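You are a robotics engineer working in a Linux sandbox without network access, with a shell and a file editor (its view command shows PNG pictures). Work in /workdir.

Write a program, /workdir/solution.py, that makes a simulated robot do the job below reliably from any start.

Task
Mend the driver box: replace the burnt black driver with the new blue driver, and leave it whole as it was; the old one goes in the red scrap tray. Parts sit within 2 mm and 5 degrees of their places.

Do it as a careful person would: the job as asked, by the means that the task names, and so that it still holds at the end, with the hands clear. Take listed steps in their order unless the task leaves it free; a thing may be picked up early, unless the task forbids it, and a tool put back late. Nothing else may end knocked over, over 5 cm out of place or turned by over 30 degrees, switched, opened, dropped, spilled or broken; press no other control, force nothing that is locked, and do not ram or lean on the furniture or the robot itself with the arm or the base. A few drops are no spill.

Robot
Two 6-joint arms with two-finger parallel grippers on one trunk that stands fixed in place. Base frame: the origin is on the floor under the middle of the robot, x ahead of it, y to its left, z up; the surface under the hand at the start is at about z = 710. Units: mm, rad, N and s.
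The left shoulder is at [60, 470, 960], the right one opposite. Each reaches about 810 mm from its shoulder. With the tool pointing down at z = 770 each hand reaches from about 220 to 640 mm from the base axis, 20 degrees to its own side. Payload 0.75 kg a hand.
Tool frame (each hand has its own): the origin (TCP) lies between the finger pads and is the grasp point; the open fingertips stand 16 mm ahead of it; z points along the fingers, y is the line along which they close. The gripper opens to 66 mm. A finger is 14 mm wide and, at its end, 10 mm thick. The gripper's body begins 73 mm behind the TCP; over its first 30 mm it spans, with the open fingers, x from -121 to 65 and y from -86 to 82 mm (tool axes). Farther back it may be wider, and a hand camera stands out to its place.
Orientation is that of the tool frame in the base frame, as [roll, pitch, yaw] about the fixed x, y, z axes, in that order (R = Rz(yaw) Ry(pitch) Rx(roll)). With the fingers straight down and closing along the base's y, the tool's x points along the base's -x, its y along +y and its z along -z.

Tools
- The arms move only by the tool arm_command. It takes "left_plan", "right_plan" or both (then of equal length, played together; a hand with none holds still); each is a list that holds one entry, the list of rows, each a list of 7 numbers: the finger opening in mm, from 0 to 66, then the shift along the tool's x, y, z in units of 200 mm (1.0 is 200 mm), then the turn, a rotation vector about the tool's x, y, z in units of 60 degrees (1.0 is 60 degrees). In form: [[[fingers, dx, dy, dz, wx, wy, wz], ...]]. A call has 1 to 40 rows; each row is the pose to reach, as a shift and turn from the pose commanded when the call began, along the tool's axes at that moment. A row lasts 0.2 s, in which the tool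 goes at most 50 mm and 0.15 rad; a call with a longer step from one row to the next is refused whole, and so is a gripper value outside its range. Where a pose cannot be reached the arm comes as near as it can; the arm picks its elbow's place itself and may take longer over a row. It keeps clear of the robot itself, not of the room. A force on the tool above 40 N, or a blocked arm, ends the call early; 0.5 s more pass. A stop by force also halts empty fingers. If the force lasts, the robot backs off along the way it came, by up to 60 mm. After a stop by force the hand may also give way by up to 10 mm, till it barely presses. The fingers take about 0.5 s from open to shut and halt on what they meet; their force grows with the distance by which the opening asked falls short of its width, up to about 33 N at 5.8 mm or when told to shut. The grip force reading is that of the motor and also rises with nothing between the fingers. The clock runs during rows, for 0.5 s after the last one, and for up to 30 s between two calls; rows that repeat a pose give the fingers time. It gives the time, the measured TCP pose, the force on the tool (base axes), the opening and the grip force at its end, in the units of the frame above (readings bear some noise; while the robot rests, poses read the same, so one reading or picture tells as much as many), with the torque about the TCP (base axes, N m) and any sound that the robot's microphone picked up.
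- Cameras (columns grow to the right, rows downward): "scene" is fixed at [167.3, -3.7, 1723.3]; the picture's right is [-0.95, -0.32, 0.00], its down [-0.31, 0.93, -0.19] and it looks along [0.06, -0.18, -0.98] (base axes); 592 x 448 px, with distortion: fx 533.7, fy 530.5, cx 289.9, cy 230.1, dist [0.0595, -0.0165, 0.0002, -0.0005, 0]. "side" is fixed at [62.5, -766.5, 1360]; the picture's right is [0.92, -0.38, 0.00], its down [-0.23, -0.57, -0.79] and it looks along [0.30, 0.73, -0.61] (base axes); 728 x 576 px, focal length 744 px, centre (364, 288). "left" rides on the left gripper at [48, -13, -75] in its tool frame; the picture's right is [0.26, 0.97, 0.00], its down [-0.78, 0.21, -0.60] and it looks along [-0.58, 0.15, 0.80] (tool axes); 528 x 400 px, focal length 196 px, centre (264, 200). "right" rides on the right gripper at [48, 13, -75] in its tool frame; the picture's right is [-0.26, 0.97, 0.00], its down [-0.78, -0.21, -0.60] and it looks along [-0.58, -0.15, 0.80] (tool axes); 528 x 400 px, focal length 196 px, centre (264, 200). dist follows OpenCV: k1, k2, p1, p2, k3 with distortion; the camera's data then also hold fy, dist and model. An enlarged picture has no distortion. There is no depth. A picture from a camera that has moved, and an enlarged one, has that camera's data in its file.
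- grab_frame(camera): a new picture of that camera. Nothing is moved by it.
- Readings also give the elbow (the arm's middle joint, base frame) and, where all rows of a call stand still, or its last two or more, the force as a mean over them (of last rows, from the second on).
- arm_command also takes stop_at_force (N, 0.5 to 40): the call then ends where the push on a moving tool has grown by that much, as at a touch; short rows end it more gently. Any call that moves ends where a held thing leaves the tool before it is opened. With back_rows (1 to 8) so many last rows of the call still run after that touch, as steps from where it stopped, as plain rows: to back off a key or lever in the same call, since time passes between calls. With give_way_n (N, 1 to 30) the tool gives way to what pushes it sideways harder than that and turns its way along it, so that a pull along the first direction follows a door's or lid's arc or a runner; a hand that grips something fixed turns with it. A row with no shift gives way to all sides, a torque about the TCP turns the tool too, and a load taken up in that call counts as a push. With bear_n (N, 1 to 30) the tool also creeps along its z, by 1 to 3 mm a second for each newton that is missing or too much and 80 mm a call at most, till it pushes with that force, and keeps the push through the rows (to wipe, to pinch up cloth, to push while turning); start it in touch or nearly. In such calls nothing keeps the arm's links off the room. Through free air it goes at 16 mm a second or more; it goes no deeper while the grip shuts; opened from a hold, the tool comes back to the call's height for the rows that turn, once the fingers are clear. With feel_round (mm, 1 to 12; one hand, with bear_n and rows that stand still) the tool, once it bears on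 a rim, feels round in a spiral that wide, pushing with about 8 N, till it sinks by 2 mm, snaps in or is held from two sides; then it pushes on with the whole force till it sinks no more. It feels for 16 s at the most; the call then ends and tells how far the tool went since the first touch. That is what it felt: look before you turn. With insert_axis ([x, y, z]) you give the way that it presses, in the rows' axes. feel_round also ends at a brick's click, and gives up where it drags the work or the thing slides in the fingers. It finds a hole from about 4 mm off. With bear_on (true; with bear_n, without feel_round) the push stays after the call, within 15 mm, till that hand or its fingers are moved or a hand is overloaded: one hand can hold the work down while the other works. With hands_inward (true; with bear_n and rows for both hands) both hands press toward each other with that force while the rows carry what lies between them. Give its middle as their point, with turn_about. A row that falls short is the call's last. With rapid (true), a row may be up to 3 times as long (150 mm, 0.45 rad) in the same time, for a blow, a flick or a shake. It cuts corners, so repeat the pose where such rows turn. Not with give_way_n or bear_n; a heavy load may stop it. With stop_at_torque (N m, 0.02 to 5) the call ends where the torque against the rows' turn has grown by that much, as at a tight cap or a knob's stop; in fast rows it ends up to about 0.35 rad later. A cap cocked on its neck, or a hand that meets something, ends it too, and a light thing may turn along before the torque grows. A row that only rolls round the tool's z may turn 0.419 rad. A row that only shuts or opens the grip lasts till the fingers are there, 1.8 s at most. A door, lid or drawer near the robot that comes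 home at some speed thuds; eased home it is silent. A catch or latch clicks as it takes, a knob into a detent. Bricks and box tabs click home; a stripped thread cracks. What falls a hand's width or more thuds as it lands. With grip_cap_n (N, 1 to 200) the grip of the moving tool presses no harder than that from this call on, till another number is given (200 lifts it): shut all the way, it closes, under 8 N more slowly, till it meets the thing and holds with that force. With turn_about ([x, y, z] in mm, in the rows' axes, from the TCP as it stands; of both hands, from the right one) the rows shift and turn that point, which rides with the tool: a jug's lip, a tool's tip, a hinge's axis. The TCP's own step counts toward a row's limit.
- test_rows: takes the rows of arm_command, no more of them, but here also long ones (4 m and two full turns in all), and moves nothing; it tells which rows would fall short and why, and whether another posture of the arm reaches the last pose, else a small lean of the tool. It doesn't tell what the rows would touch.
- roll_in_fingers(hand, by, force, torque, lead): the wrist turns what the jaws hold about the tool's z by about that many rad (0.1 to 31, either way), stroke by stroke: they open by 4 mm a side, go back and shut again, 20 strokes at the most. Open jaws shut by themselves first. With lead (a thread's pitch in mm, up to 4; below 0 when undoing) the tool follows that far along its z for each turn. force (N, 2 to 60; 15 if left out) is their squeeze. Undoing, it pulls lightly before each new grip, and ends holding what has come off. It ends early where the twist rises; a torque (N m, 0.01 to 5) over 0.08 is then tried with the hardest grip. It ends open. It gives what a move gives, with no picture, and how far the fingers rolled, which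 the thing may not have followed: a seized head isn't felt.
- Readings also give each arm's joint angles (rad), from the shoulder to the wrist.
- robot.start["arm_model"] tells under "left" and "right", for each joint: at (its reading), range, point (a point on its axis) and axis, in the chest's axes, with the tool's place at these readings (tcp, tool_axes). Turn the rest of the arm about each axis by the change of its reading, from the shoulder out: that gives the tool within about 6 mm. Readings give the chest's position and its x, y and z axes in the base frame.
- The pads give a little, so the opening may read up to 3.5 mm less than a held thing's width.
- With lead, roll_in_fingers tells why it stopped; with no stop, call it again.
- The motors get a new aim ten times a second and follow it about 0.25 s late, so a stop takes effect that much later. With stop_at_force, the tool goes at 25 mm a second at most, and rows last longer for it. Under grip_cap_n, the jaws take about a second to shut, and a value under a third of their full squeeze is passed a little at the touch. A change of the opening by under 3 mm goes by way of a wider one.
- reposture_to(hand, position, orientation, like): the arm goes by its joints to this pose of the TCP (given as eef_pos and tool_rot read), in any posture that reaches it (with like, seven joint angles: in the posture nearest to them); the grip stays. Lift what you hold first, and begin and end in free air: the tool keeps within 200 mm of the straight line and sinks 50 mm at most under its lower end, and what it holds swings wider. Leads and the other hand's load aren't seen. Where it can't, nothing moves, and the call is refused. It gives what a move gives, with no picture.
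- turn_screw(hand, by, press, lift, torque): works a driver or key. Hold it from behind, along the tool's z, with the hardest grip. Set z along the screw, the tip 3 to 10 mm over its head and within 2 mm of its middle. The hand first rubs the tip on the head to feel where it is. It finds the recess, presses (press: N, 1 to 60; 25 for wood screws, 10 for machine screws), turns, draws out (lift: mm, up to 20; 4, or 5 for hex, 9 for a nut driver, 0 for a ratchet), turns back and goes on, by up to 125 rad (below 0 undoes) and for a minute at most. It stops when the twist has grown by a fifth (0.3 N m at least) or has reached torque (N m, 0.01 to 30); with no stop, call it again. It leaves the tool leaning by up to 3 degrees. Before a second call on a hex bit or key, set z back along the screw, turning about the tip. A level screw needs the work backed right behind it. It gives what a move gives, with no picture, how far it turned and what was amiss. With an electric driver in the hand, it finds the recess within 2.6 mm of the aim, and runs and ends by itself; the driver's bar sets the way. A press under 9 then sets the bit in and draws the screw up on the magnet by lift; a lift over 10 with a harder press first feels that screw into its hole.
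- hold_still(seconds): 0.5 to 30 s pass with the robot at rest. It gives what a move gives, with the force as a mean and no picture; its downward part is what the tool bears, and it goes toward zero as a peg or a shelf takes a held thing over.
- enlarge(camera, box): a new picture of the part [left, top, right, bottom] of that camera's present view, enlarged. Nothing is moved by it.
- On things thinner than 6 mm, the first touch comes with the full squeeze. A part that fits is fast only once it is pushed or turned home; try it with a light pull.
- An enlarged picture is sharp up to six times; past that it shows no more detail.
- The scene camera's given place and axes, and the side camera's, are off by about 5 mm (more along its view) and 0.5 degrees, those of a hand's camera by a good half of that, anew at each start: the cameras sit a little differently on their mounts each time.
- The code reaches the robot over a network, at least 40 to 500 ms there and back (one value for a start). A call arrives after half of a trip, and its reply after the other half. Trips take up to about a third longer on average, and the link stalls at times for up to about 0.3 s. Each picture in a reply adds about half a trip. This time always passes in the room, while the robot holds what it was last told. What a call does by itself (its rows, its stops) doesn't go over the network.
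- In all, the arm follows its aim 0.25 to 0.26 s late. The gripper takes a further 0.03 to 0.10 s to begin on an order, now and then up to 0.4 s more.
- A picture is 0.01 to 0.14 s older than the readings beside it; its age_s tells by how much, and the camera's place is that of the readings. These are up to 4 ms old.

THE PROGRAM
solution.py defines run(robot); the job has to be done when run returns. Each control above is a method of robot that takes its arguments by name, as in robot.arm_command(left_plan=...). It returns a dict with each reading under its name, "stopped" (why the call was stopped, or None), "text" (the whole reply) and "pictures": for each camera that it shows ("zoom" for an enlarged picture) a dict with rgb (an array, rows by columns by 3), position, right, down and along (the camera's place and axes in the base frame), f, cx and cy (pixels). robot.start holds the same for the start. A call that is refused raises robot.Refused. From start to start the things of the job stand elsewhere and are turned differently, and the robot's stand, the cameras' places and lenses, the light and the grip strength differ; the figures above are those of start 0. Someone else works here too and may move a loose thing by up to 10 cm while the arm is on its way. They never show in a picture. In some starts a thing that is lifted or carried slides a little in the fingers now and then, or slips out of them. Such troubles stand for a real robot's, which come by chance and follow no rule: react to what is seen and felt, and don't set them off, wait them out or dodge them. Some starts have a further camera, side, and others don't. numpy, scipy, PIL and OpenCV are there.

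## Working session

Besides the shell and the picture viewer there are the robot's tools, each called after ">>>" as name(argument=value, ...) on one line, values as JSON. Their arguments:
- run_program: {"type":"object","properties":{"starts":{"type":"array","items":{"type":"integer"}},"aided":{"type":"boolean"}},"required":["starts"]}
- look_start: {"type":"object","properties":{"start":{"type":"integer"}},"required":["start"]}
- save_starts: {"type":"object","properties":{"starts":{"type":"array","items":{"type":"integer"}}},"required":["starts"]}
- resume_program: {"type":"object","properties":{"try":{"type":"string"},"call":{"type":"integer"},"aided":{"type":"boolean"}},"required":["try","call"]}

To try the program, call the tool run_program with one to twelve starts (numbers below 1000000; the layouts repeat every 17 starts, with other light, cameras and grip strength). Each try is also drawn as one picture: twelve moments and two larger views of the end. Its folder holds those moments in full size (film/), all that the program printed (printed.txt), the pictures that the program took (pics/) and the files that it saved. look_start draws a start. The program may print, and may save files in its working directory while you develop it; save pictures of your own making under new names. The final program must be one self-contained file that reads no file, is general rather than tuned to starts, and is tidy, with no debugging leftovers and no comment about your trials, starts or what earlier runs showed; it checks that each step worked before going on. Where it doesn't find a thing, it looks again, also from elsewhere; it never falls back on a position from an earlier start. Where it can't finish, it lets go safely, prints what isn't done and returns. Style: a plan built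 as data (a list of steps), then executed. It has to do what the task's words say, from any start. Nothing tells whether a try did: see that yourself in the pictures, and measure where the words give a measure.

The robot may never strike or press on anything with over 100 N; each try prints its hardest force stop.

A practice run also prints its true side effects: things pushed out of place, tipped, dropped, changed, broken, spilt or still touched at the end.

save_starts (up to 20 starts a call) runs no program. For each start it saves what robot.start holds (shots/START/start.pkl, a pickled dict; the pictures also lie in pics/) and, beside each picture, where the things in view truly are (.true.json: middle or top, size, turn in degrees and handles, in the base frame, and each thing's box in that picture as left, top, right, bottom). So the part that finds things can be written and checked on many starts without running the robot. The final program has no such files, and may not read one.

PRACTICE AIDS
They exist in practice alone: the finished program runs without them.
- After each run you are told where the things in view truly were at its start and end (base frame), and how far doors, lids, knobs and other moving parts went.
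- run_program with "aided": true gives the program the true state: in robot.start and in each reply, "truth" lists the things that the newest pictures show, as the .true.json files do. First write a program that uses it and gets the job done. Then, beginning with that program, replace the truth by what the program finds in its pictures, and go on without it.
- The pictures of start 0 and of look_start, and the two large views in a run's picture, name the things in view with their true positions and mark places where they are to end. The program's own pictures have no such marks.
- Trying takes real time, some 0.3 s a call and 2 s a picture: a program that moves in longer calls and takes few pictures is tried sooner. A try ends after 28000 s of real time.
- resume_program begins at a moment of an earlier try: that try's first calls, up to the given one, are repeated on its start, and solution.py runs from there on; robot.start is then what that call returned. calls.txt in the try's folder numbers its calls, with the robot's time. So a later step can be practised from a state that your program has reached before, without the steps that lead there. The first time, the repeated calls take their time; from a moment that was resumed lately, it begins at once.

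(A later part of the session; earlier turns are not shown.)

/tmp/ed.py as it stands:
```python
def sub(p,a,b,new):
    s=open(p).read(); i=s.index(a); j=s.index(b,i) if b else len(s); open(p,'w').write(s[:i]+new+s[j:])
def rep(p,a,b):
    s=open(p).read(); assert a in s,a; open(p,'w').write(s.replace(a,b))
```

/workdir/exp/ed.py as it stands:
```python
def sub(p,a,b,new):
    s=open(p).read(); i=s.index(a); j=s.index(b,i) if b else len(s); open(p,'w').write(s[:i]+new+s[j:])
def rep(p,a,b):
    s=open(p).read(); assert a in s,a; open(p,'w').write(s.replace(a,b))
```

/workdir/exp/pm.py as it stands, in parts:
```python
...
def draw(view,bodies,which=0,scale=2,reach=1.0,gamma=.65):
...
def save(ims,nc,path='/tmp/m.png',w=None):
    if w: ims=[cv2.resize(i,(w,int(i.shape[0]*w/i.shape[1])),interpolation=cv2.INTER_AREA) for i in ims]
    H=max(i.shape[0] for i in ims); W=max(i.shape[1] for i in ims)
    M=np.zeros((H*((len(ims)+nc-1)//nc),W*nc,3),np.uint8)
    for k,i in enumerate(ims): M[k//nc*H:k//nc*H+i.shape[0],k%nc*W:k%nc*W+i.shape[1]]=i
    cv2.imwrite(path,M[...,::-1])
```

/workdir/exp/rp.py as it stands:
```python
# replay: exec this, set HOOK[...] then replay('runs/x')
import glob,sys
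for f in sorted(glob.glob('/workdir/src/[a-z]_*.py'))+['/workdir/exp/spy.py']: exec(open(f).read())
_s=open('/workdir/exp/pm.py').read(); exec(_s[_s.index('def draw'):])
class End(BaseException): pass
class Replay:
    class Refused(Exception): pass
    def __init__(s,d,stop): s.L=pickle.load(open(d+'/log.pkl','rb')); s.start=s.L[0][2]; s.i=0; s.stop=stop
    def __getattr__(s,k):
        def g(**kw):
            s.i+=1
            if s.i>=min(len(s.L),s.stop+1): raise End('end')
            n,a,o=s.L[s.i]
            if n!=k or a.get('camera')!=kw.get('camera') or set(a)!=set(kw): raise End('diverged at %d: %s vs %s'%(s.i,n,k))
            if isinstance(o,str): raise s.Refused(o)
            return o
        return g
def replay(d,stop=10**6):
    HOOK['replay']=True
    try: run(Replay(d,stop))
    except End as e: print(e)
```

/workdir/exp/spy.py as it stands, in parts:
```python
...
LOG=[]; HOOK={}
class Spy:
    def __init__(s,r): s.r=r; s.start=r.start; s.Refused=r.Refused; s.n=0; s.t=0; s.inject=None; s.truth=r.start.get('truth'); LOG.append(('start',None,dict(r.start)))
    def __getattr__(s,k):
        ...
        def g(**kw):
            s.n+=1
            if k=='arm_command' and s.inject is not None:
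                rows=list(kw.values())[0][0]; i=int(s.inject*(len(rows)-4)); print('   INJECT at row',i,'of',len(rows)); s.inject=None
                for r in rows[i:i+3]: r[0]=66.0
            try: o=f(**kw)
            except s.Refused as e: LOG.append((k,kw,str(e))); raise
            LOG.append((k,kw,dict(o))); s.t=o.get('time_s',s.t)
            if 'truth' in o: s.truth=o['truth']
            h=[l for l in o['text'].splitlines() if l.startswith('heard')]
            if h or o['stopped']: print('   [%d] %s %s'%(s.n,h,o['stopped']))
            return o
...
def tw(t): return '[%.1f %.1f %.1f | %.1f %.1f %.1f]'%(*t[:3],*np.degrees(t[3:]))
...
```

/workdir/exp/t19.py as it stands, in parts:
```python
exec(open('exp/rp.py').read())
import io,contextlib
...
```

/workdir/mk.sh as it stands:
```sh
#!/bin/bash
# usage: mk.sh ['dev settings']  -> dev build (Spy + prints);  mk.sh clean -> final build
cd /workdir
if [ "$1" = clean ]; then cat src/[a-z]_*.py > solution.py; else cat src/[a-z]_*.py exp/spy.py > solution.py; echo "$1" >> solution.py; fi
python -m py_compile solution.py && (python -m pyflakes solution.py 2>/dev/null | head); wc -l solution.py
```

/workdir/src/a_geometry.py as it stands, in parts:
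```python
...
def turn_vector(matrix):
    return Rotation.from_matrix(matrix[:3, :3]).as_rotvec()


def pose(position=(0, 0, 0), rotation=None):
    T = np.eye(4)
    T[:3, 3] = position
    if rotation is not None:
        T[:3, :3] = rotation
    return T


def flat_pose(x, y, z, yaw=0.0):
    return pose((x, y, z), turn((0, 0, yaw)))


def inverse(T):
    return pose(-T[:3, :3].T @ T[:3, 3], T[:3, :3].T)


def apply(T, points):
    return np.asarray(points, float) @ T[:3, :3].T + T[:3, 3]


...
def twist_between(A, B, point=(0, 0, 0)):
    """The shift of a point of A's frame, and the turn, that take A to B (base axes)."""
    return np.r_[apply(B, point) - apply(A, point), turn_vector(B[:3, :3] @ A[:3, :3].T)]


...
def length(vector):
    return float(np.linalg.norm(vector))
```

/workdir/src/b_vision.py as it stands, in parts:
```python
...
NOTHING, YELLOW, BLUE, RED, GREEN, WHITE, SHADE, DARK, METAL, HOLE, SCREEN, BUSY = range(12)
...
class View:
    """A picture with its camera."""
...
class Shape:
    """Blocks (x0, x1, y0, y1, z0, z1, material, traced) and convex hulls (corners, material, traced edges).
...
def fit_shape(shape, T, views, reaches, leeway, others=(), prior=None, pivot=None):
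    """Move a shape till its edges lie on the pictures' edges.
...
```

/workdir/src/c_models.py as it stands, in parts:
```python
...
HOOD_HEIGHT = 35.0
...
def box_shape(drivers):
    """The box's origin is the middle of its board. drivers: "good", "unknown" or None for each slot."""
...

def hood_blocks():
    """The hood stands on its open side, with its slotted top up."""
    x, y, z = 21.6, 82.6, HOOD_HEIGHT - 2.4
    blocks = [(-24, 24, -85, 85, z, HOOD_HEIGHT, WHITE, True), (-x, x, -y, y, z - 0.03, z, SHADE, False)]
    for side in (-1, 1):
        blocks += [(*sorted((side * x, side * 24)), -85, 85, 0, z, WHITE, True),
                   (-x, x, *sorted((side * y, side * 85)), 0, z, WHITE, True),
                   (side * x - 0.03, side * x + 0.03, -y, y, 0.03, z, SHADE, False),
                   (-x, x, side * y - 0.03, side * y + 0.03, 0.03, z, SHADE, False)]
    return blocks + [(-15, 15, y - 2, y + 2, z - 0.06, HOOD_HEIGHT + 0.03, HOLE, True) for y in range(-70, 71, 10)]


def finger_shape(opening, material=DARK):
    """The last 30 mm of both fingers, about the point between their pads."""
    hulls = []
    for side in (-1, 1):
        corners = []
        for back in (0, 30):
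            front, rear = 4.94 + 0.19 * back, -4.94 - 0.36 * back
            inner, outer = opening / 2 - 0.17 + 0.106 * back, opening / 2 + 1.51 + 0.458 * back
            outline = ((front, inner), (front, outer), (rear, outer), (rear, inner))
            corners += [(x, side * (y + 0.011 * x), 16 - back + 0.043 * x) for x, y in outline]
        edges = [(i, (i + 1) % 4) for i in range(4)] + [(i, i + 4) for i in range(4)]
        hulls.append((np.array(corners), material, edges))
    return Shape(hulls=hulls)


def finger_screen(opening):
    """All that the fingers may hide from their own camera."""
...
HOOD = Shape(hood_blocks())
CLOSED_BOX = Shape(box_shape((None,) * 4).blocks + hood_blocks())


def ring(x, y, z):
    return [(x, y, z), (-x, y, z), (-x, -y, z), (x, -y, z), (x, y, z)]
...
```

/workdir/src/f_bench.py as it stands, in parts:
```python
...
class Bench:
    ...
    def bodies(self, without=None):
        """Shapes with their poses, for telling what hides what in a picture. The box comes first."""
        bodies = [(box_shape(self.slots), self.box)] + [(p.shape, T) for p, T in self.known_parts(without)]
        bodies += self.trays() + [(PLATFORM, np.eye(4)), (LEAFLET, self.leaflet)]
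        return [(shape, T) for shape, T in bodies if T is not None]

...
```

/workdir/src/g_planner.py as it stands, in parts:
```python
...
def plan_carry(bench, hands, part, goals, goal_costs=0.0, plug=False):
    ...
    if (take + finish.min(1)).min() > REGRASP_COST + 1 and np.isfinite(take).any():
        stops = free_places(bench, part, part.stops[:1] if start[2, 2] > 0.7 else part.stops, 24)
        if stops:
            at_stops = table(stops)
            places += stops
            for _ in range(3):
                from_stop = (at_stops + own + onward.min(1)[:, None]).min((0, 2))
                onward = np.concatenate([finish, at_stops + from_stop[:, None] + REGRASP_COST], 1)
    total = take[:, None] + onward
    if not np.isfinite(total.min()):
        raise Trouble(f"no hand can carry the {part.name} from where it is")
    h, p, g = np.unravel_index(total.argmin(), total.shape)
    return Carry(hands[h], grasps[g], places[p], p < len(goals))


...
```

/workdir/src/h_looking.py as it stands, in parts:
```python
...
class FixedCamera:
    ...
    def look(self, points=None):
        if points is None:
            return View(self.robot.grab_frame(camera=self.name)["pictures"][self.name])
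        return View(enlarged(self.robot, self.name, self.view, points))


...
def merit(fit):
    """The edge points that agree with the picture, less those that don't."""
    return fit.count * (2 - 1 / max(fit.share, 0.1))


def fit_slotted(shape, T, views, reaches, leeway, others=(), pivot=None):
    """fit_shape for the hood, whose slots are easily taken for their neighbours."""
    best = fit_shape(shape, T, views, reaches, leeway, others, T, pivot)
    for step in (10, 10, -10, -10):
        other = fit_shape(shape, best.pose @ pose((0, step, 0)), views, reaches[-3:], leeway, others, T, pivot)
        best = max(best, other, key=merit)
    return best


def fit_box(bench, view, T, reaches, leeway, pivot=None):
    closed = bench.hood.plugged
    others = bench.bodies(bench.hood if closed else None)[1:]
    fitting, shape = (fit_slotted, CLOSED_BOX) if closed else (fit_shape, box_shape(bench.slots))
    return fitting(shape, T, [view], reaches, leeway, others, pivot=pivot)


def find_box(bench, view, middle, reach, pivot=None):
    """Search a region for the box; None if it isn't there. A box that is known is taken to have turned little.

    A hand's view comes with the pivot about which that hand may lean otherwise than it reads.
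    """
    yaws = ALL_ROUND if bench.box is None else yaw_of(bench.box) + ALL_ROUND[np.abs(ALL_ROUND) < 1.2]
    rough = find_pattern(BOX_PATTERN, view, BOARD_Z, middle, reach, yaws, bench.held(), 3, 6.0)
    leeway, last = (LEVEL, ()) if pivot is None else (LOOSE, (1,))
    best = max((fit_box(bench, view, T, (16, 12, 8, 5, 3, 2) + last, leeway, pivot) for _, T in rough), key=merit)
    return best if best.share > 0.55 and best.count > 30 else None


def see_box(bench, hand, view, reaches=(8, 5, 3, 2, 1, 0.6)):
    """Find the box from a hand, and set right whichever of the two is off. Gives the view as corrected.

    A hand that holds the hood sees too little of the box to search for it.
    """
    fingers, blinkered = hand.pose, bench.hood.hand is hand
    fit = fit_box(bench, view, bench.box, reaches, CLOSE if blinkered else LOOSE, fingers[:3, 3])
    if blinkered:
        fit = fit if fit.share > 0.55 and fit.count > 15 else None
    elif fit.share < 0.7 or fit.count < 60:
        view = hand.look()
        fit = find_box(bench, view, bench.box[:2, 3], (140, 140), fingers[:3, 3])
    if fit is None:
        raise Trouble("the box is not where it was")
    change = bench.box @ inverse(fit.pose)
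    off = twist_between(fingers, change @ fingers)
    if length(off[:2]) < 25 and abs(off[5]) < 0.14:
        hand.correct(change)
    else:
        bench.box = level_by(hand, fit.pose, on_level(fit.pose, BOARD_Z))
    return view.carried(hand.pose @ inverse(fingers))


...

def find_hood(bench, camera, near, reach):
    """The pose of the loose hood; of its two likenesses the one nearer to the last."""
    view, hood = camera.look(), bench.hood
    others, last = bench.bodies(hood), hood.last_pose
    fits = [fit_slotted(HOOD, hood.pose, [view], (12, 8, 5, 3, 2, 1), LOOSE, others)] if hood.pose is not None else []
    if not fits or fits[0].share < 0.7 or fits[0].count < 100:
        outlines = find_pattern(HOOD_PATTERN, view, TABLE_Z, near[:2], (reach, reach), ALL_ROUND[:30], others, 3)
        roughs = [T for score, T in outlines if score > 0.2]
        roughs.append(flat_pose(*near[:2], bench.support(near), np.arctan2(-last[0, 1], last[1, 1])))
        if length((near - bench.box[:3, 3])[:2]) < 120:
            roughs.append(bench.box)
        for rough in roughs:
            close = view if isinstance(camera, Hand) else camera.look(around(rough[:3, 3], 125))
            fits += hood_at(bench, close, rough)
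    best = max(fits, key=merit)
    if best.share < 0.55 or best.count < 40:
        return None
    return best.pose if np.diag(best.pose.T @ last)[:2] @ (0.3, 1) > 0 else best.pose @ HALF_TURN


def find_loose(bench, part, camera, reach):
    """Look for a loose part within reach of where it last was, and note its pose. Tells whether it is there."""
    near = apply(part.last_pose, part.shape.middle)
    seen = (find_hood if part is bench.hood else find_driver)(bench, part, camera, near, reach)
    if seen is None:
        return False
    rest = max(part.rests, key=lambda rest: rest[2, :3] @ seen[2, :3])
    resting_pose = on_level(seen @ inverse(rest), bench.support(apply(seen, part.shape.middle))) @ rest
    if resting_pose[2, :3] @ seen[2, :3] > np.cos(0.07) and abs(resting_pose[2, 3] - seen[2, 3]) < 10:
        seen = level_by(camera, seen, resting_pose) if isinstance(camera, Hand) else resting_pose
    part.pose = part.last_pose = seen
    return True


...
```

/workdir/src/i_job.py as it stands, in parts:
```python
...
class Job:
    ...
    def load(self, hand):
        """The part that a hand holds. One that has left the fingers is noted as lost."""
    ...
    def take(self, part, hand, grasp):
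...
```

```bash
cd /workdir && python - <<'E'
exec(open('/workdir/exp/ed.py').read())
p='src/h_looking.py'
rep(p,"    seen = (find_hood if part is bench.hood else find_driver)(bench, part, camera, near, reach)","    seen = (find_hood if part is bench.hood else find_driver)(bench, part, camera, near, reach)")
rep(p,"def find_hood(bench, camera, near, reach):","def find_hood(bench, hood, camera, near, reach):")
rep(p,"    view, hood = camera.look(), bench.hood\n    others, last = bench.bodies(hood), hood.last_pose\n","    view, others, last = camera.look(), bench.bodies(hood), hood.last_pose\n")
p='src/g_planner.py'
rep(p,"    total = take[:, None] + onward\n","    turning = np.array([length(turn_vector(inverse(start) @ place)) for place in places])\n    total = take[:, None] + onward + 0.25 * turning[:, None]\n")
E
grep -v "pattern" runs/016_start5/printed.txt | head -60 | cut -c1-150
```

```text
    1   0.0 finger fit 1.00 98
    1   0.0 fingers left [ 2.09 -0.78 -0.2 ]
    2   9.2 move l 20 (300 340 1020 y130 t155) miss [-0.7 0.7 2.6 | -1.0 -0.3 -0.2] w 66.3 Fz 2.0
    3   9.2 finger fit 0.99 195
    3   9.2 fingers left [ 2.1  -0.77 -0.23]
    4   9.2 finger fit 0.95 91
    4   9.2 fingers right [ 2.78 -0.26  0.91]
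    5  17.1 move r 17 (300 -340 1020 y-130 t155) miss [-0.0 -0.4 3.0 | 0.4 -0.8 -0.0] w 65.8 Fz 2.2
    6  17.1 finger fit 0.91 175
    6  17.1 fingers right [ 2.78 -0.28  0.96]
    7  17.1 box fit 0.99 531 [0.8 3.2 0.2 | -0.3 -0.3 0.5]
    7  17.1 box fit 0.17 111 [-6.2 2.4 0.8 | -0.1 -0.1 0.4]
    7  17.1 box fit 0.25 121 [2.9 1.1 0.4 | 0.0 -0.1 -2.4]
    7  17.1 table spots 134
    8  28.1 move l 23 (303 -44 919 y165 t150) miss [-5.9 -2.6 -7.9 | 0.9 -0.8 -0.3] w 66.3 Fz -0.5
    9  28.1 finger fit 0.98 289
    9  28.1 fingers left [ 2.09 -0.77 -0.22]
   10  28.1 box fit 0.40 132 [-7.0 12.6 4.9 | 1.2 -0.9 -0.5]
   11  28.1 box fit 0.48 119 [13.0 19.6 -11.5 | 2.6 2.9 0.9]
   11  28.1 box fit 0.08 32 [1.6 1.2 -0.7 | 3.1 3.3 -3.2]
   11  28.1 box fit 0.59 185 [6.6 16.4 3.4 | 0.8 -1.5 5.4]
   11  28.1 bias left [0.0 0.0 -1.4 | -0.9 1.5 -0.0]
   12  40.7 move l 24 (300 340 1020 y130 t155) miss [1.7 1.0 6.9 | -1.3 -1.3 0.8] w 66.3 Fz 2.2
   13  46.5 move r 22 (401 -107 950 y180 t180) miss [-2.4 -0.1 -11.6 | -1.7 0.7 -0.0] w 65.8 Fz -1.3
   14  46.5 finger fit 0.94 272
   14  46.5 fingers right [ 2.77 -0.3   0.95]
   15  46.5 box fit 0.75 404 [-2.3 20.7 -2.9 | 2.0 -0.1 -3.6]
   15  46.5 bias right [3.6 -14.7 3.5 | -2.0 0.1 3.6]
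   16  60.2 move r 22 (300 -340 1020 y-130 t155) miss [0.8 0.6 7.9 | 1.4 -1.7 -0.0] w 65.8 Fz 2.3
   18  60.2 driver fits ['0.71+0.91 n157 (449 86 710 y93 t0)', '0.71+0.91 n156 (449 86 710 y93 t0)', '0.71+0.91 n154 (449 86 709 y93 t0)', '0.41+0.37 
   18  60.2 loose new driver scene True (449 86 710 y93 t0) [([448.0, 95.0, 722.0], 93.0, 0)]
done: find the box, the trays and the new driver
   18  60.2 carry hood right grasp (0 0 34 y-90 t180) firm True to (512 -244 710 y0 t0) True
   19  69.7 move r 24 (409 -109 846 y-90 t180) miss [-2.1 -4.5 -10.7 | -2.2 0.6 0.1] w 65.8 Fz -0.3
   20  69.7 box fit 0.55 305 [-1.7 22.5 1.0 | -1.8 0.0 -0.2]
   21  69.7 box fit 0.80 450 [-1.6 2.8 0.5 | -1.4 0.1 -0.3]
   21  69.7 box fit 0.53 216 [4.8 -16.0 -0.6 | -1.7 -0.0 -6.2]
   21  69.7 box fit 0.40 187 [2.4 8.8 -4.9 | 3.9 1.1 -1.1]
   21  69.7 bias right [3.6 -14.7 2.0 | -0.6 -0.1 3.6]
   21  69.7 carry hood right grasp (0 0 34 y-90 t180) firm True to (512 -209 710 y0 t0) True
   22  77.4 move r 6 (408 -74 846 y-90 t180) miss [0.1 0.7 -1.2 | 0.2 0.1 -0.2] w 65.8 Fz -0.2
   23  77.4 box fit 0.74 398 [-0.7 -0.3 0.4 | -0.4 0.0 0.0]
   23  77.4 bias right [4.3 -15.1 1.7 | -0.1 -0.1 3.6]
   24  80.1 move r 1 (408 -74 810 y-90 t180) miss [1.3 0.8 -0.7 | 0.2 -0.2 0.1] w 65.8 Fz 1.2
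   25  80.1 box fit 0.82 486 [0.5 9.7 -0.3 | 0.6 0.3 -0.1]
   25  80.1 bias right [3.5 -24.2 2.1 | -0.7 -0.4 3.6]
   26  83.7 move r 1 (408 -74 786 y-90 t180) miss [0.8 0.2 1.0 | 0.0 -0.2 0.2] w 65.8 Fz 1.1
   27  84.8 move r 1 (409 -74 787 y-90 t180) miss [-0.1 1.6 0.6 | 0.3 -0.0 -0.1] w 65.8 Fz -1.0
   [29] ['heard: pop'] None
   29  89.5 push 4 miss [0.6 0.2 3.7 | -0.1 0.1 -0.1] w 47.6 Fz -5.1
   30  91.2 move r 1 (408 -74 826 y-90 t180) miss [-1.3 -1.5 -5.6 | -0.5 0.5 0.1] w 47.6 Fz -3.6
   31  91.2 hood fit 0.96 480 [-0.2 -11.2 -1.2 | -0.5 0.4 0.0]
   31  91.2 hold [-0.1 -11.2 -1.3 | -0.5 0.4 0.0]
   31  91.2 carry hood right grasp (-0 11 35 y-90 t179) firm True to (512 -209 710 y180 t0) True
   INJECT at row 5 of 32
   32 100.1 move r 15 (512 -220 790 y90 t179) miss [-0.5 2.4 2.3 | 0.8 0.1 -0.1] w 0.0 Fz 2.0
trouble: the hood slipped out of the fingers
   33 101.2 move r 1 (511 -217 793 y90 t179) miss [-0.3 -0.7 -0.1 | -0.2 0.1 -0.1] w 0.0 Fz 0.8
   35 104.7 move r 1 (511 -218 828 y90 t179) miss [-1.5 -1.4 -4.6 | -0.5 0.5 0.1] w 8.1 Fz -2.6
   36 111.1 move r 25 (300 -340 1020 y-130 t155) miss [-1.0 -1.3 3.4 | 0.5 -1.0 0.1] w 8.1 Fz 1.5
```

```bash
cd /workdir && cp -r src /tmp/src_now && python - <<'E' | tail -5
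exec(open('exp/rp.py').read())
import io,contextlib
ims=[]
def h(n,o,b,v,T,*a,**k):
    if n in(10,15,23,25): ims.append(draw(v,[(CLOSED_BOX,o.pose)]))
HOOK['fit_box']=h
replay('runs/016_start5',26)
save(ims,2,w=900)
E
```

```text
   25  80.1 box fit 0.82 486 [0.5 9.7 -0.3 | 0.6 0.3 -0.1]
   25  80.1 bias right [3.5 -24.2 2.1 | -0.7 -0.4 3.6]
   26  83.7 move r 1 (408 -74 786 y-90 t180) miss [0.8 0.2 1.0 | 0.0 -0.2 0.2] w 65.8 Fz 1.1
calls 27 pics 16 robot time 83.7 real 16 cpu 16
end
```

View /tmp/m.png

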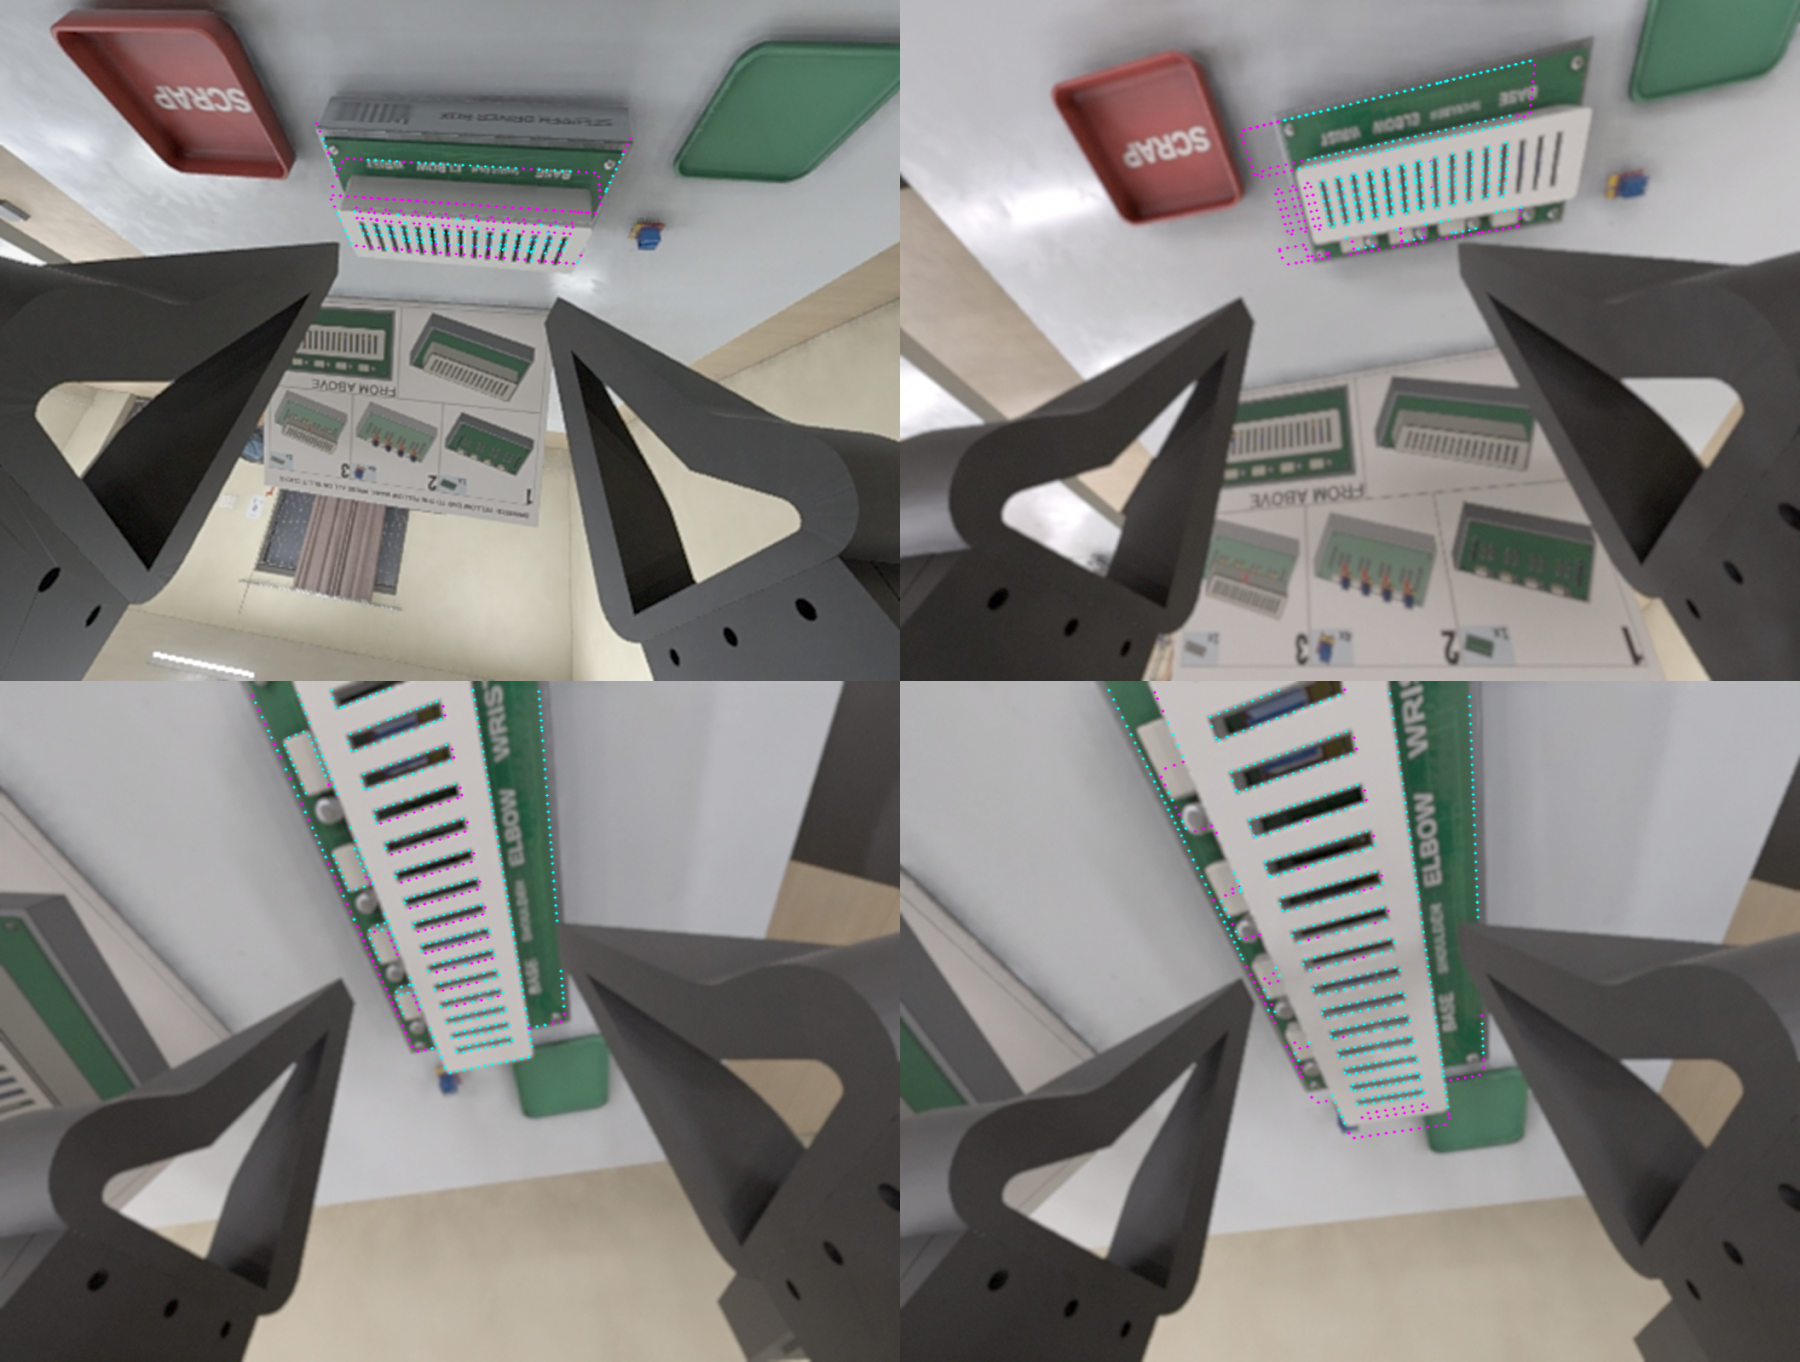

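```bash
cd /workdir && python - <<'E'
exec(open('/workdir/exp/ed.py').read())
p='src/c_models.py'
sub(p,"def hood_blocks","def finger_shape",'''def hood_blocks(slots=True):
    """The hood stands on its open side, with its slotted top up."""
    x, y, z = 21.6, 82.6, HOOD_HEIGHT - 2.4
    blocks = [(-24, 24, -85, 85, z, HOOD_HEIGHT, WHITE, True), (-x, x, -y, y, z - 0.03, z, SHADE, False)]
    for side in (-1, 1):
        blocks += [(*sorted((side * x, side * 24)), -85, 85, 0, z, WHITE, True),
                   (-x, x, *sorted((side * y, side * 85)), 0, z, WHITE, True),
                   (side * x - 0.03, side * x + 0.03, -y, y, 0.03, z, SHADE, False),
                   (-x, x, side * y - 0.03, side * y + 0.03, 0.03, z, SHADE, False)]
    return blocks + [(-15, 15, y - 2, y + 2, z - 0.06, HOOD_HEIGHT + 0.03, HOLE, slots) for y in range(-70, 71, 10)]


''')
rep(p,"CLOSED_BOX = Shape(box_shape((None,) * 4).blocks + hood_blocks())\n","""CLOSED_BOX = Shape(box_shape((None,) * 4).blocks + hood_blocks())
OUTLINES = {HOOD: Shape(hood_blocks(slots=False)),
            CLOSED_BOX: Shape(box_shape((None,) * 4).blocks + hood_blocks(slots=False))}
""")
p='src/h_looking.py'
sub(p,"def fit_slotted","def fit_box",'''def fit_slotted(shape, T, views, reaches, leeway, others=(), pivot=None):
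    """fit_shape for the hood, whose slots are easily taken for their neighbours: it is also tried by its outline
    alone, and then slid along slot by slot."""

    def fit(start, rounds, fitted=shape):
        return fit_shape(fitted, start, views, rounds, leeway, others, T, pivot)

    best = max(fit(T, reaches), fit(fit(T, reaches[:-1], OUTLINES[shape]).pose, reaches[-2:]), key=merit)
    for _ in range(3):
        slid = {k: fit_shape(shape, best.pose @ pose((0, 10 * k, 0)), views, (1.5,), [1e-5] * 6, others) for k in range(-3, 4)}
        slots = max(slid, key=lambda k: merit(slid[k]) - abs(k))
        if not slots:
            break
        best = fit(slid[slots].pose, reaches[-3:])
    return best


''')
E
cat > exp/t20.py <<'E'
exec(open('exp/rp.py').read())
ims=[]
for d in sorted(glob.glob('runs/01[2356]_*'))+sorted(glob.glob('runs/011_*'))[::2]:
    L=pickle.load(open(d+'/log.pkl','rb')); box=None
    for i,(k,a,o) in enumerate(L[:34]):
        if isinstance(o,str): continue
        for t in o.get('truth') or []:
            if t['name']=='stepper driver box' and box is None: box=flat_pose(*t['centre'][:2],752)
    if box is None: continue
    B=Bench.__new__(Bench); B.__dict__.update(B0.__dict__ if 'B0' in globals() else (B0:=Bench()).__dict__); B.box=box; last=L[0][2]; n=0
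    for i,(k,a,o) in enumerate(L):
        if k=='arm_command' and not isinstance(o,str):
            last=o
            if 'pop' in o['text']: break
        if k=='grab_frame' and a['camera'] in('left','right') and L[i-1][0]!='grab_frame':
            s=a['camera']; rd=pose(last[s+'_eef_pos'],Rotation.from_euler('xyz',last[s+'_tool_rot']).as_matrix())@pose((3.7,0,-1.5))
            v=View(o['pictures'][s]); v.screens=[(finger_screen(last[s+'_grip_width']),rd)]
            t=time.time(); f=find_box(B,v,box[:2,3],(140,140),rd[:3,3]); 
            print(d[5:],i,s[0],'z%.0f'%rd[2,3],f and '%.2f %d '%(f.share,f.count)+tw(twist_between(f.pose,box,apply(inverse(f.pose),rd[:3,3]))),'%.1fs'%(time.time()-t),flush=True)
            if f and f.share<.8 and len(ims)<12: ims.append(draw(v,[(CLOSED_BOX,f.pose)]))
save(ims,3,w=600)
E
python exp/t20.py
```

```text
012_start14 6 l z924 0.99 371 [1.3 -0.4 -3.5 | -1.6 -0.1 0.1] 2.8s
012_start14 11 r z934 0.98 369 [-1.9 9.1 -1.1 | 0.3 -1.9 3.8] 2.7s
012_start14 16 r z834 0.98 517 [-1.8 4.3 -1.8 | 1.1 -1.7 3.7] 2.4s
012_start14 18 r z812 0.99 638 [-2.1 4.6 -1.9 | 1.0 -1.8 3.7] 3.1s
013_start0 6 l z922 0.97 336 [-11.1 -9.0 3.4 | 0.4 -3.2 -5.6] 2.5s
013_start0 10 r z941 0.95 566 [2.9 -2.7 -0.9 | -0.9 -0.5 -2.8] 2.9s
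013_start0 15 r z837 0.94 499 [3.1 1.5 -0.4 | -0.3 -0.2 -2.5] 3.2s
013_start0 17 r z811 0.94 526 [2.9 1.8 -0.1 | -0.4 -0.1 -2.5] 3.4s
013_start13 6 l z911 0.96 333 [-4.7 -3.2 2.6 | -1.6 -0.4 -3.1] 2.3s
013_start13 11 r z934 0.96 375 [0.8 -1.6 -2.4 | -0.2 0.4 0.1] 2.6s
013_start13 17 r z836 0.97 557 [-1.6 -2.3 -2.2 | 0.1 0.5 0.1] 2.9s
013_start13 19 r z813 0.96 626 [-1.2 -2.3 -2.0 | 0.1 0.6 0.2] 2.9s
013_start7 6 l z921 0.98 370 [-5.9 -2.9 -0.4 | -1.7 -0.5 0.2] 2.6s
013_start7 10 r z936 0.97 405 [0.5 -2.8 -0.3 | -1.8 -0.7 -0.8] 2.7s
013_start7 15 r z831 0.97 563 [2.7 -2.1 -0.1 | -1.9 -0.1 -0.3] 3.2s
013_start7 17 r z804 0.97 634 [2.5 -2.2 -0.1 | -1.8 0.0 -0.3] 3.3s
015_start17 10 l z924 0.98 356 [-3.2 -8.2 -0.2 | 0.5 -3.1 -5.6] 2.5s
015_start17 14 r z939 0.96 538 [0.8 -1.5 2.3 | -0.8 -0.4 -3.0] 2.8s
015_start17 19 r z835 0.97 528 [2.0 -1.6 2.6 | -0.5 -0.4 -2.8] 3.0s
015_start17 21 r z812 0.96 532 [1.7 -1.4 2.7 | -0.5 -0.2 -2.8] 2.7s
015_start19 10 l z933 0.96 385 [-0.9 2.8 -1.1 | -0.1 -0.2 -0.7] 2.5s
015_start19 15 r z935 0.96 383 [4.0 2.6 1.2 | 0.3 -0.9 -0.6] 2.7s
015_start19 20 l z832 0.97 501 [0.0 0.6 -1.6 | 0.2 -0.8 -0.6] 2.9s
015_start19 22 l z813 0.96 535 [-0.2 0.3 -1.6 | 0.2 -0.9 -0.6] 3.0s
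015_start23 10 l z925 0.97 347 [-2.8 -6.4 6.6 | -1.9 -0.9 -1.4] 2.4s
015_start23 14 r z913 0.98 332 [-5.1 0.9 4.8 | 3.1 2.5 0.3] 2.2s
015_start23 20 l z827 0.93 533 [-0.1 0.1 3.5 | -1.0 -1.8 -0.5] 2.1s
015_start23 22 l z810 0.95 659 [-0.3 -0.0 3.8 | -0.9 -1.8 -0.4] 3.3s
015_start24 10 l z926 0.94 349 [-0.0 1.5 -2.6 | -1.6 -0.2 0.7] 2.5s
015_start24 14 r z933 0.98 408 [5.2 -4.9 -1.2 | -1.6 -0.2 -0.8] 2.6s
015_start24 19 r z834 0.98 565 [0.6 -5.1 -2.4 | -1.6 0.3 -0.3] 2.3s
015_start24 21 r z814 0.98 630 [0.4 -4.9 -2.5 | -1.6 0.4 -0.3] 2.9s
016_start19 10 l z932 0.96 369 [-0.5 2.7 -1.0 | -0.0 0.0 -0.7] 2.5s
016_start19 15 r z936 0.95 375 [3.8 2.1 1.6 | 0.5 -1.0 -0.6] 2.5s
016_start19 20 l z833 0.97 506 [0.2 0.4 -1.6 | 0.2 -0.8 -0.6] 2.8s
016_start19 22 l z811 0.96 542 [0.1 0.3 -1.7 | 0.3 -0.9 -0.6] 3.0s
016_start2 10 l z924 0.97 316 [-1.7 -2.6 -1.4 | -0.1 -0.5 -0.6] 2.3s
016_start2 15 r z932 0.98 382 [-0.7 2.6 3.3 | 0.3 -1.7 -1.1] 2.6s
016_start2 20 l z833 0.98 516 [-1.1 -0.3 -1.8 | 0.2 -0.1 -0.6] 3.0s
016_start2 22 l z814 0.95 509 [-1.4 -0.3 -1.9 | 0.2 -0.2 -0.6] 3.0s
016_start24 10 l z927 0.94 345 [0.2 1.8 -2.9 | -1.7 -0.2 0.7] 2.5s
016_start24 14 r z932 0.98 409 [5.4 -5.6 -1.1 | -1.4 -0.2 -0.7] 2.8s
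016_start24 19 r z834 0.98 565 [0.8 -5.1 -2.2 | -1.6 0.3 -0.3] 2.3s
016_start24 21 r z812 0.98 647 [0.7 -4.6 -2.6 | -1.5 0.4 -0.2] 2.4s
016_start5 10 l z912 0.98 312 [-4.2 -0.1 -2.3 | -1.3 1.4 -0.1] 2.5s
016_start5 15 r z940 0.92 526 [0.0 -0.3 1.1 | -0.4 0.2 3.8] 2.9s
016_start5 20 r z834 0.78 436 [1.1 -0.8 2.0 | -0.5 -0.1 4.0] 2.1s
016_start5 23 r z845 0.74 401 [1.4 -0.9 1.6 | -0.2 -0.1 4.0] 2.8s
016_start5 25 r z810 0.88 497 [0.7 -0.2 2.0 | -0.6 -0.3 4.0] 3.1s
011_start0 3 l z1043 0.88 350 [-5.8 -5.7 2.9 | 1.2 -3.7 -4.9] 2.0s
011_start0 7 r z1038 0.84 412 [2.8 -0.6 2.2 | -0.9 -0.4 -2.9] 2.4s
011_start0 13 l z1022 None 1.9s
011_start0 15 r z1026 0.74 139 [2.7 22.7 10.5 | -4.3 1.2 -3.0] 1.6s
011_start10 3 l z1038 0.97 260 [1.1 5.7 -2.7 | -0.2 1.2 -0.3] 2.1s
011_start10 7 r z1043 0.56 105 [-12.8 39.2 10.5 | 0.7 1.9 -4.3] 1.8s
011_start10 13 l z1023 0.90 66 [9.2 -6.3 -5.6 | -0.2 1.7 -0.4] 1.7s
011_start10 15 r z1019 0.70 32 [11.5 72.4 3.4 | 0.1 0.7 -5.4] 1.2s
011_start13 3 l z1043 0.95 38 [18.1 -15.0 -6.8 | -1.1 1.7 -2.2] 1.8s
011_start13 7 r z1033 0.96 202 [4.4 -1.5 -0.9 | 0.0 1.3 0.1] 1.9s
011_start13 13 l z1019 None 1.6s
011_start13 15 r z1030 0.72 44 [11.1 -7.2 -6.3 | 1.9 1.2 1.6] 1.2s
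011_start16 3 l z1041 0.57 257 [3.0 26.4 -17.2 | -3.1 -0.0 -0.7] 2.0s
011_start16 7 r z1040 0.90 457 [-2.7 -6.6 3.2 | 0.4 2.9 -1.4] 2.4s
011_start16 13 l z1023 None 1.8s
011_start16 15 r z1025 0.78 126 [0.3 17.2 4.2 | -0.5 2.1 -1.5] 1.7s
011_start4 3 l z1040 0.94 355 [-1.3 -2.6 2.8 | -4.3 0.7 4.8] 2.2s
011_start4 7 r z1040 0.92 399 [-6.1 10.2 8.2 | 3.2 0.1 -2.9] 1.9s
011_start4 13 l z1023 None 1.2s
011_start4 15 r z1023 0.69 106 [-2.6 33.0 19.1 | -0.8 -0.3 -4.1] 1.5s
011_start7 3 l z1041 0.97 182 [-3.3 -4.8 1.1 | -1.2 -0.3 0.4] 2.1s
011_start7 7 r z1040 0.90 227 [0.7 -4.3 -1.4 | -1.5 -0.3 -0.7] 2.1s
011_start7 13 l z1024 None 1.1s
011_start7 15 r z1028 0.71 57 [11.0 45.1 -11.3 | -2.0 2.8 -0.4] 1.3s
```

```bash
cd /workdir && python - <<'E'
exec(open('/workdir/exp/ed.py').read())
p='src/h_looking.py'
rep(p,"    if length(off[:2]) < 25 and abs(off[5]) < 0.14:\n","    shift, yaw = (15, 0.07) if hand.bias.any() else (45, 0.18)\n    if length(off[:2]) < shift and abs(off[5]) < yaw:\n")
rep(p,"best.share > 0.55 and best.count > 30","best.share > 0.6 and best.count > 30")
E
./mk.sh "INJECT={'hood':(.1,.8)}; STEPS=(0,1,2,5)"; python - <<'E' | tail -12 | cut -c1-200
exec(open('/workdir/exp/rp.py').read())
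replay('/workdir/runs/016_start24')
E
```

```text
1922 solution.py
   29  78.0 push 4 miss [0.5 0.3 2.8 | 0.0 0.1 0.0] w 47.6 Fz -5.9
   30  79.6 move r 1 (400 -61 826 y90 t175) miss [-2.0 -1.4 -3.0 | -0.2 0.1 0.2] w 47.6 Fz -2.9
   31  79.6 hood fit 0.91 425 [-0.0 1.0 0.4 | -0.2 -0.1 -0.2]
   31  79.6 hold [-0.0 1.0 0.4 | -0.2 -0.1 -0.2]
   31  79.6 carry hood right grasp (0 -2 34 y90 t175) firm True to (470 -341 710 y0 t0) True
   32  85.3 move r 14 (471 -343 789 y90 t175) miss [-0.7 2.0 0.1 | 1.0 -0.2 -0.2] w 0.0 Fz 1.5
trouble: the hood slipped out of the fingers
   33  86.3 move r 1 (470 -341 789 y90 t174) miss [-1.2 -0.5 -0.1 | -0.4 0.5 -0.1] w 0.0 Fz -1.2
   35  89.2 move r 1 (469 -341 824 y90 t174) miss [-0.4 0.5 1.8 | -0.2 0.1 0.2] w 8.1 Fz -4.3
   37  98.6 move r 20 (300 -340 1020 y-130 t155) miss [-1.6 -2.3 7.0 | -0.1 -1.0 -0.0] w 8.1 Fz 0.8
calls 38 pics 14 robot time 98.6 real 13 cpu 14
end
```

```bash
cd /workdir && python - <<'E'
exec(open('/workdir/exp/ed.py').read())
p='exp/spy.py'
rep(p,"                for r in rows[i:i+3]: r[0]=66.0\n","                for r in rows[i:i+3]: r[0]=66.0\n                rows[i+3:]=[[0.0]+rows[i+2][1:]]*3; s.fake=True\n")
rep(p,"            LOG.append((k,kw,dict(o))); s.t","            if s.fake: o=dict(o,stopped='lost it (injected)'); s.fake=False\n            LOG.append((k,kw,dict(o))); s.t")
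rep(p,"s.inject=None;","s.inject=None; s.fake=False;") if False else None
s=open(p).read().replace("s.n=0; s.t=0; s.inject=None;","s.n=0; s.t=0; s.inject=None; s.fake=False;"); open(p,'w').write(s)
p='src/h_looking.py'
rep(p,"        if length((near - bench.box[:3, 3])[:2]) < 120:\n","        if length((near - bench.box[:3, 3])[:2]) < reach:\n")
E
./mk.sh "INJECT={'hood':(.1,.8)}; STEPS=(0,1,2,5)"
```

```text
1924 solution.py
```

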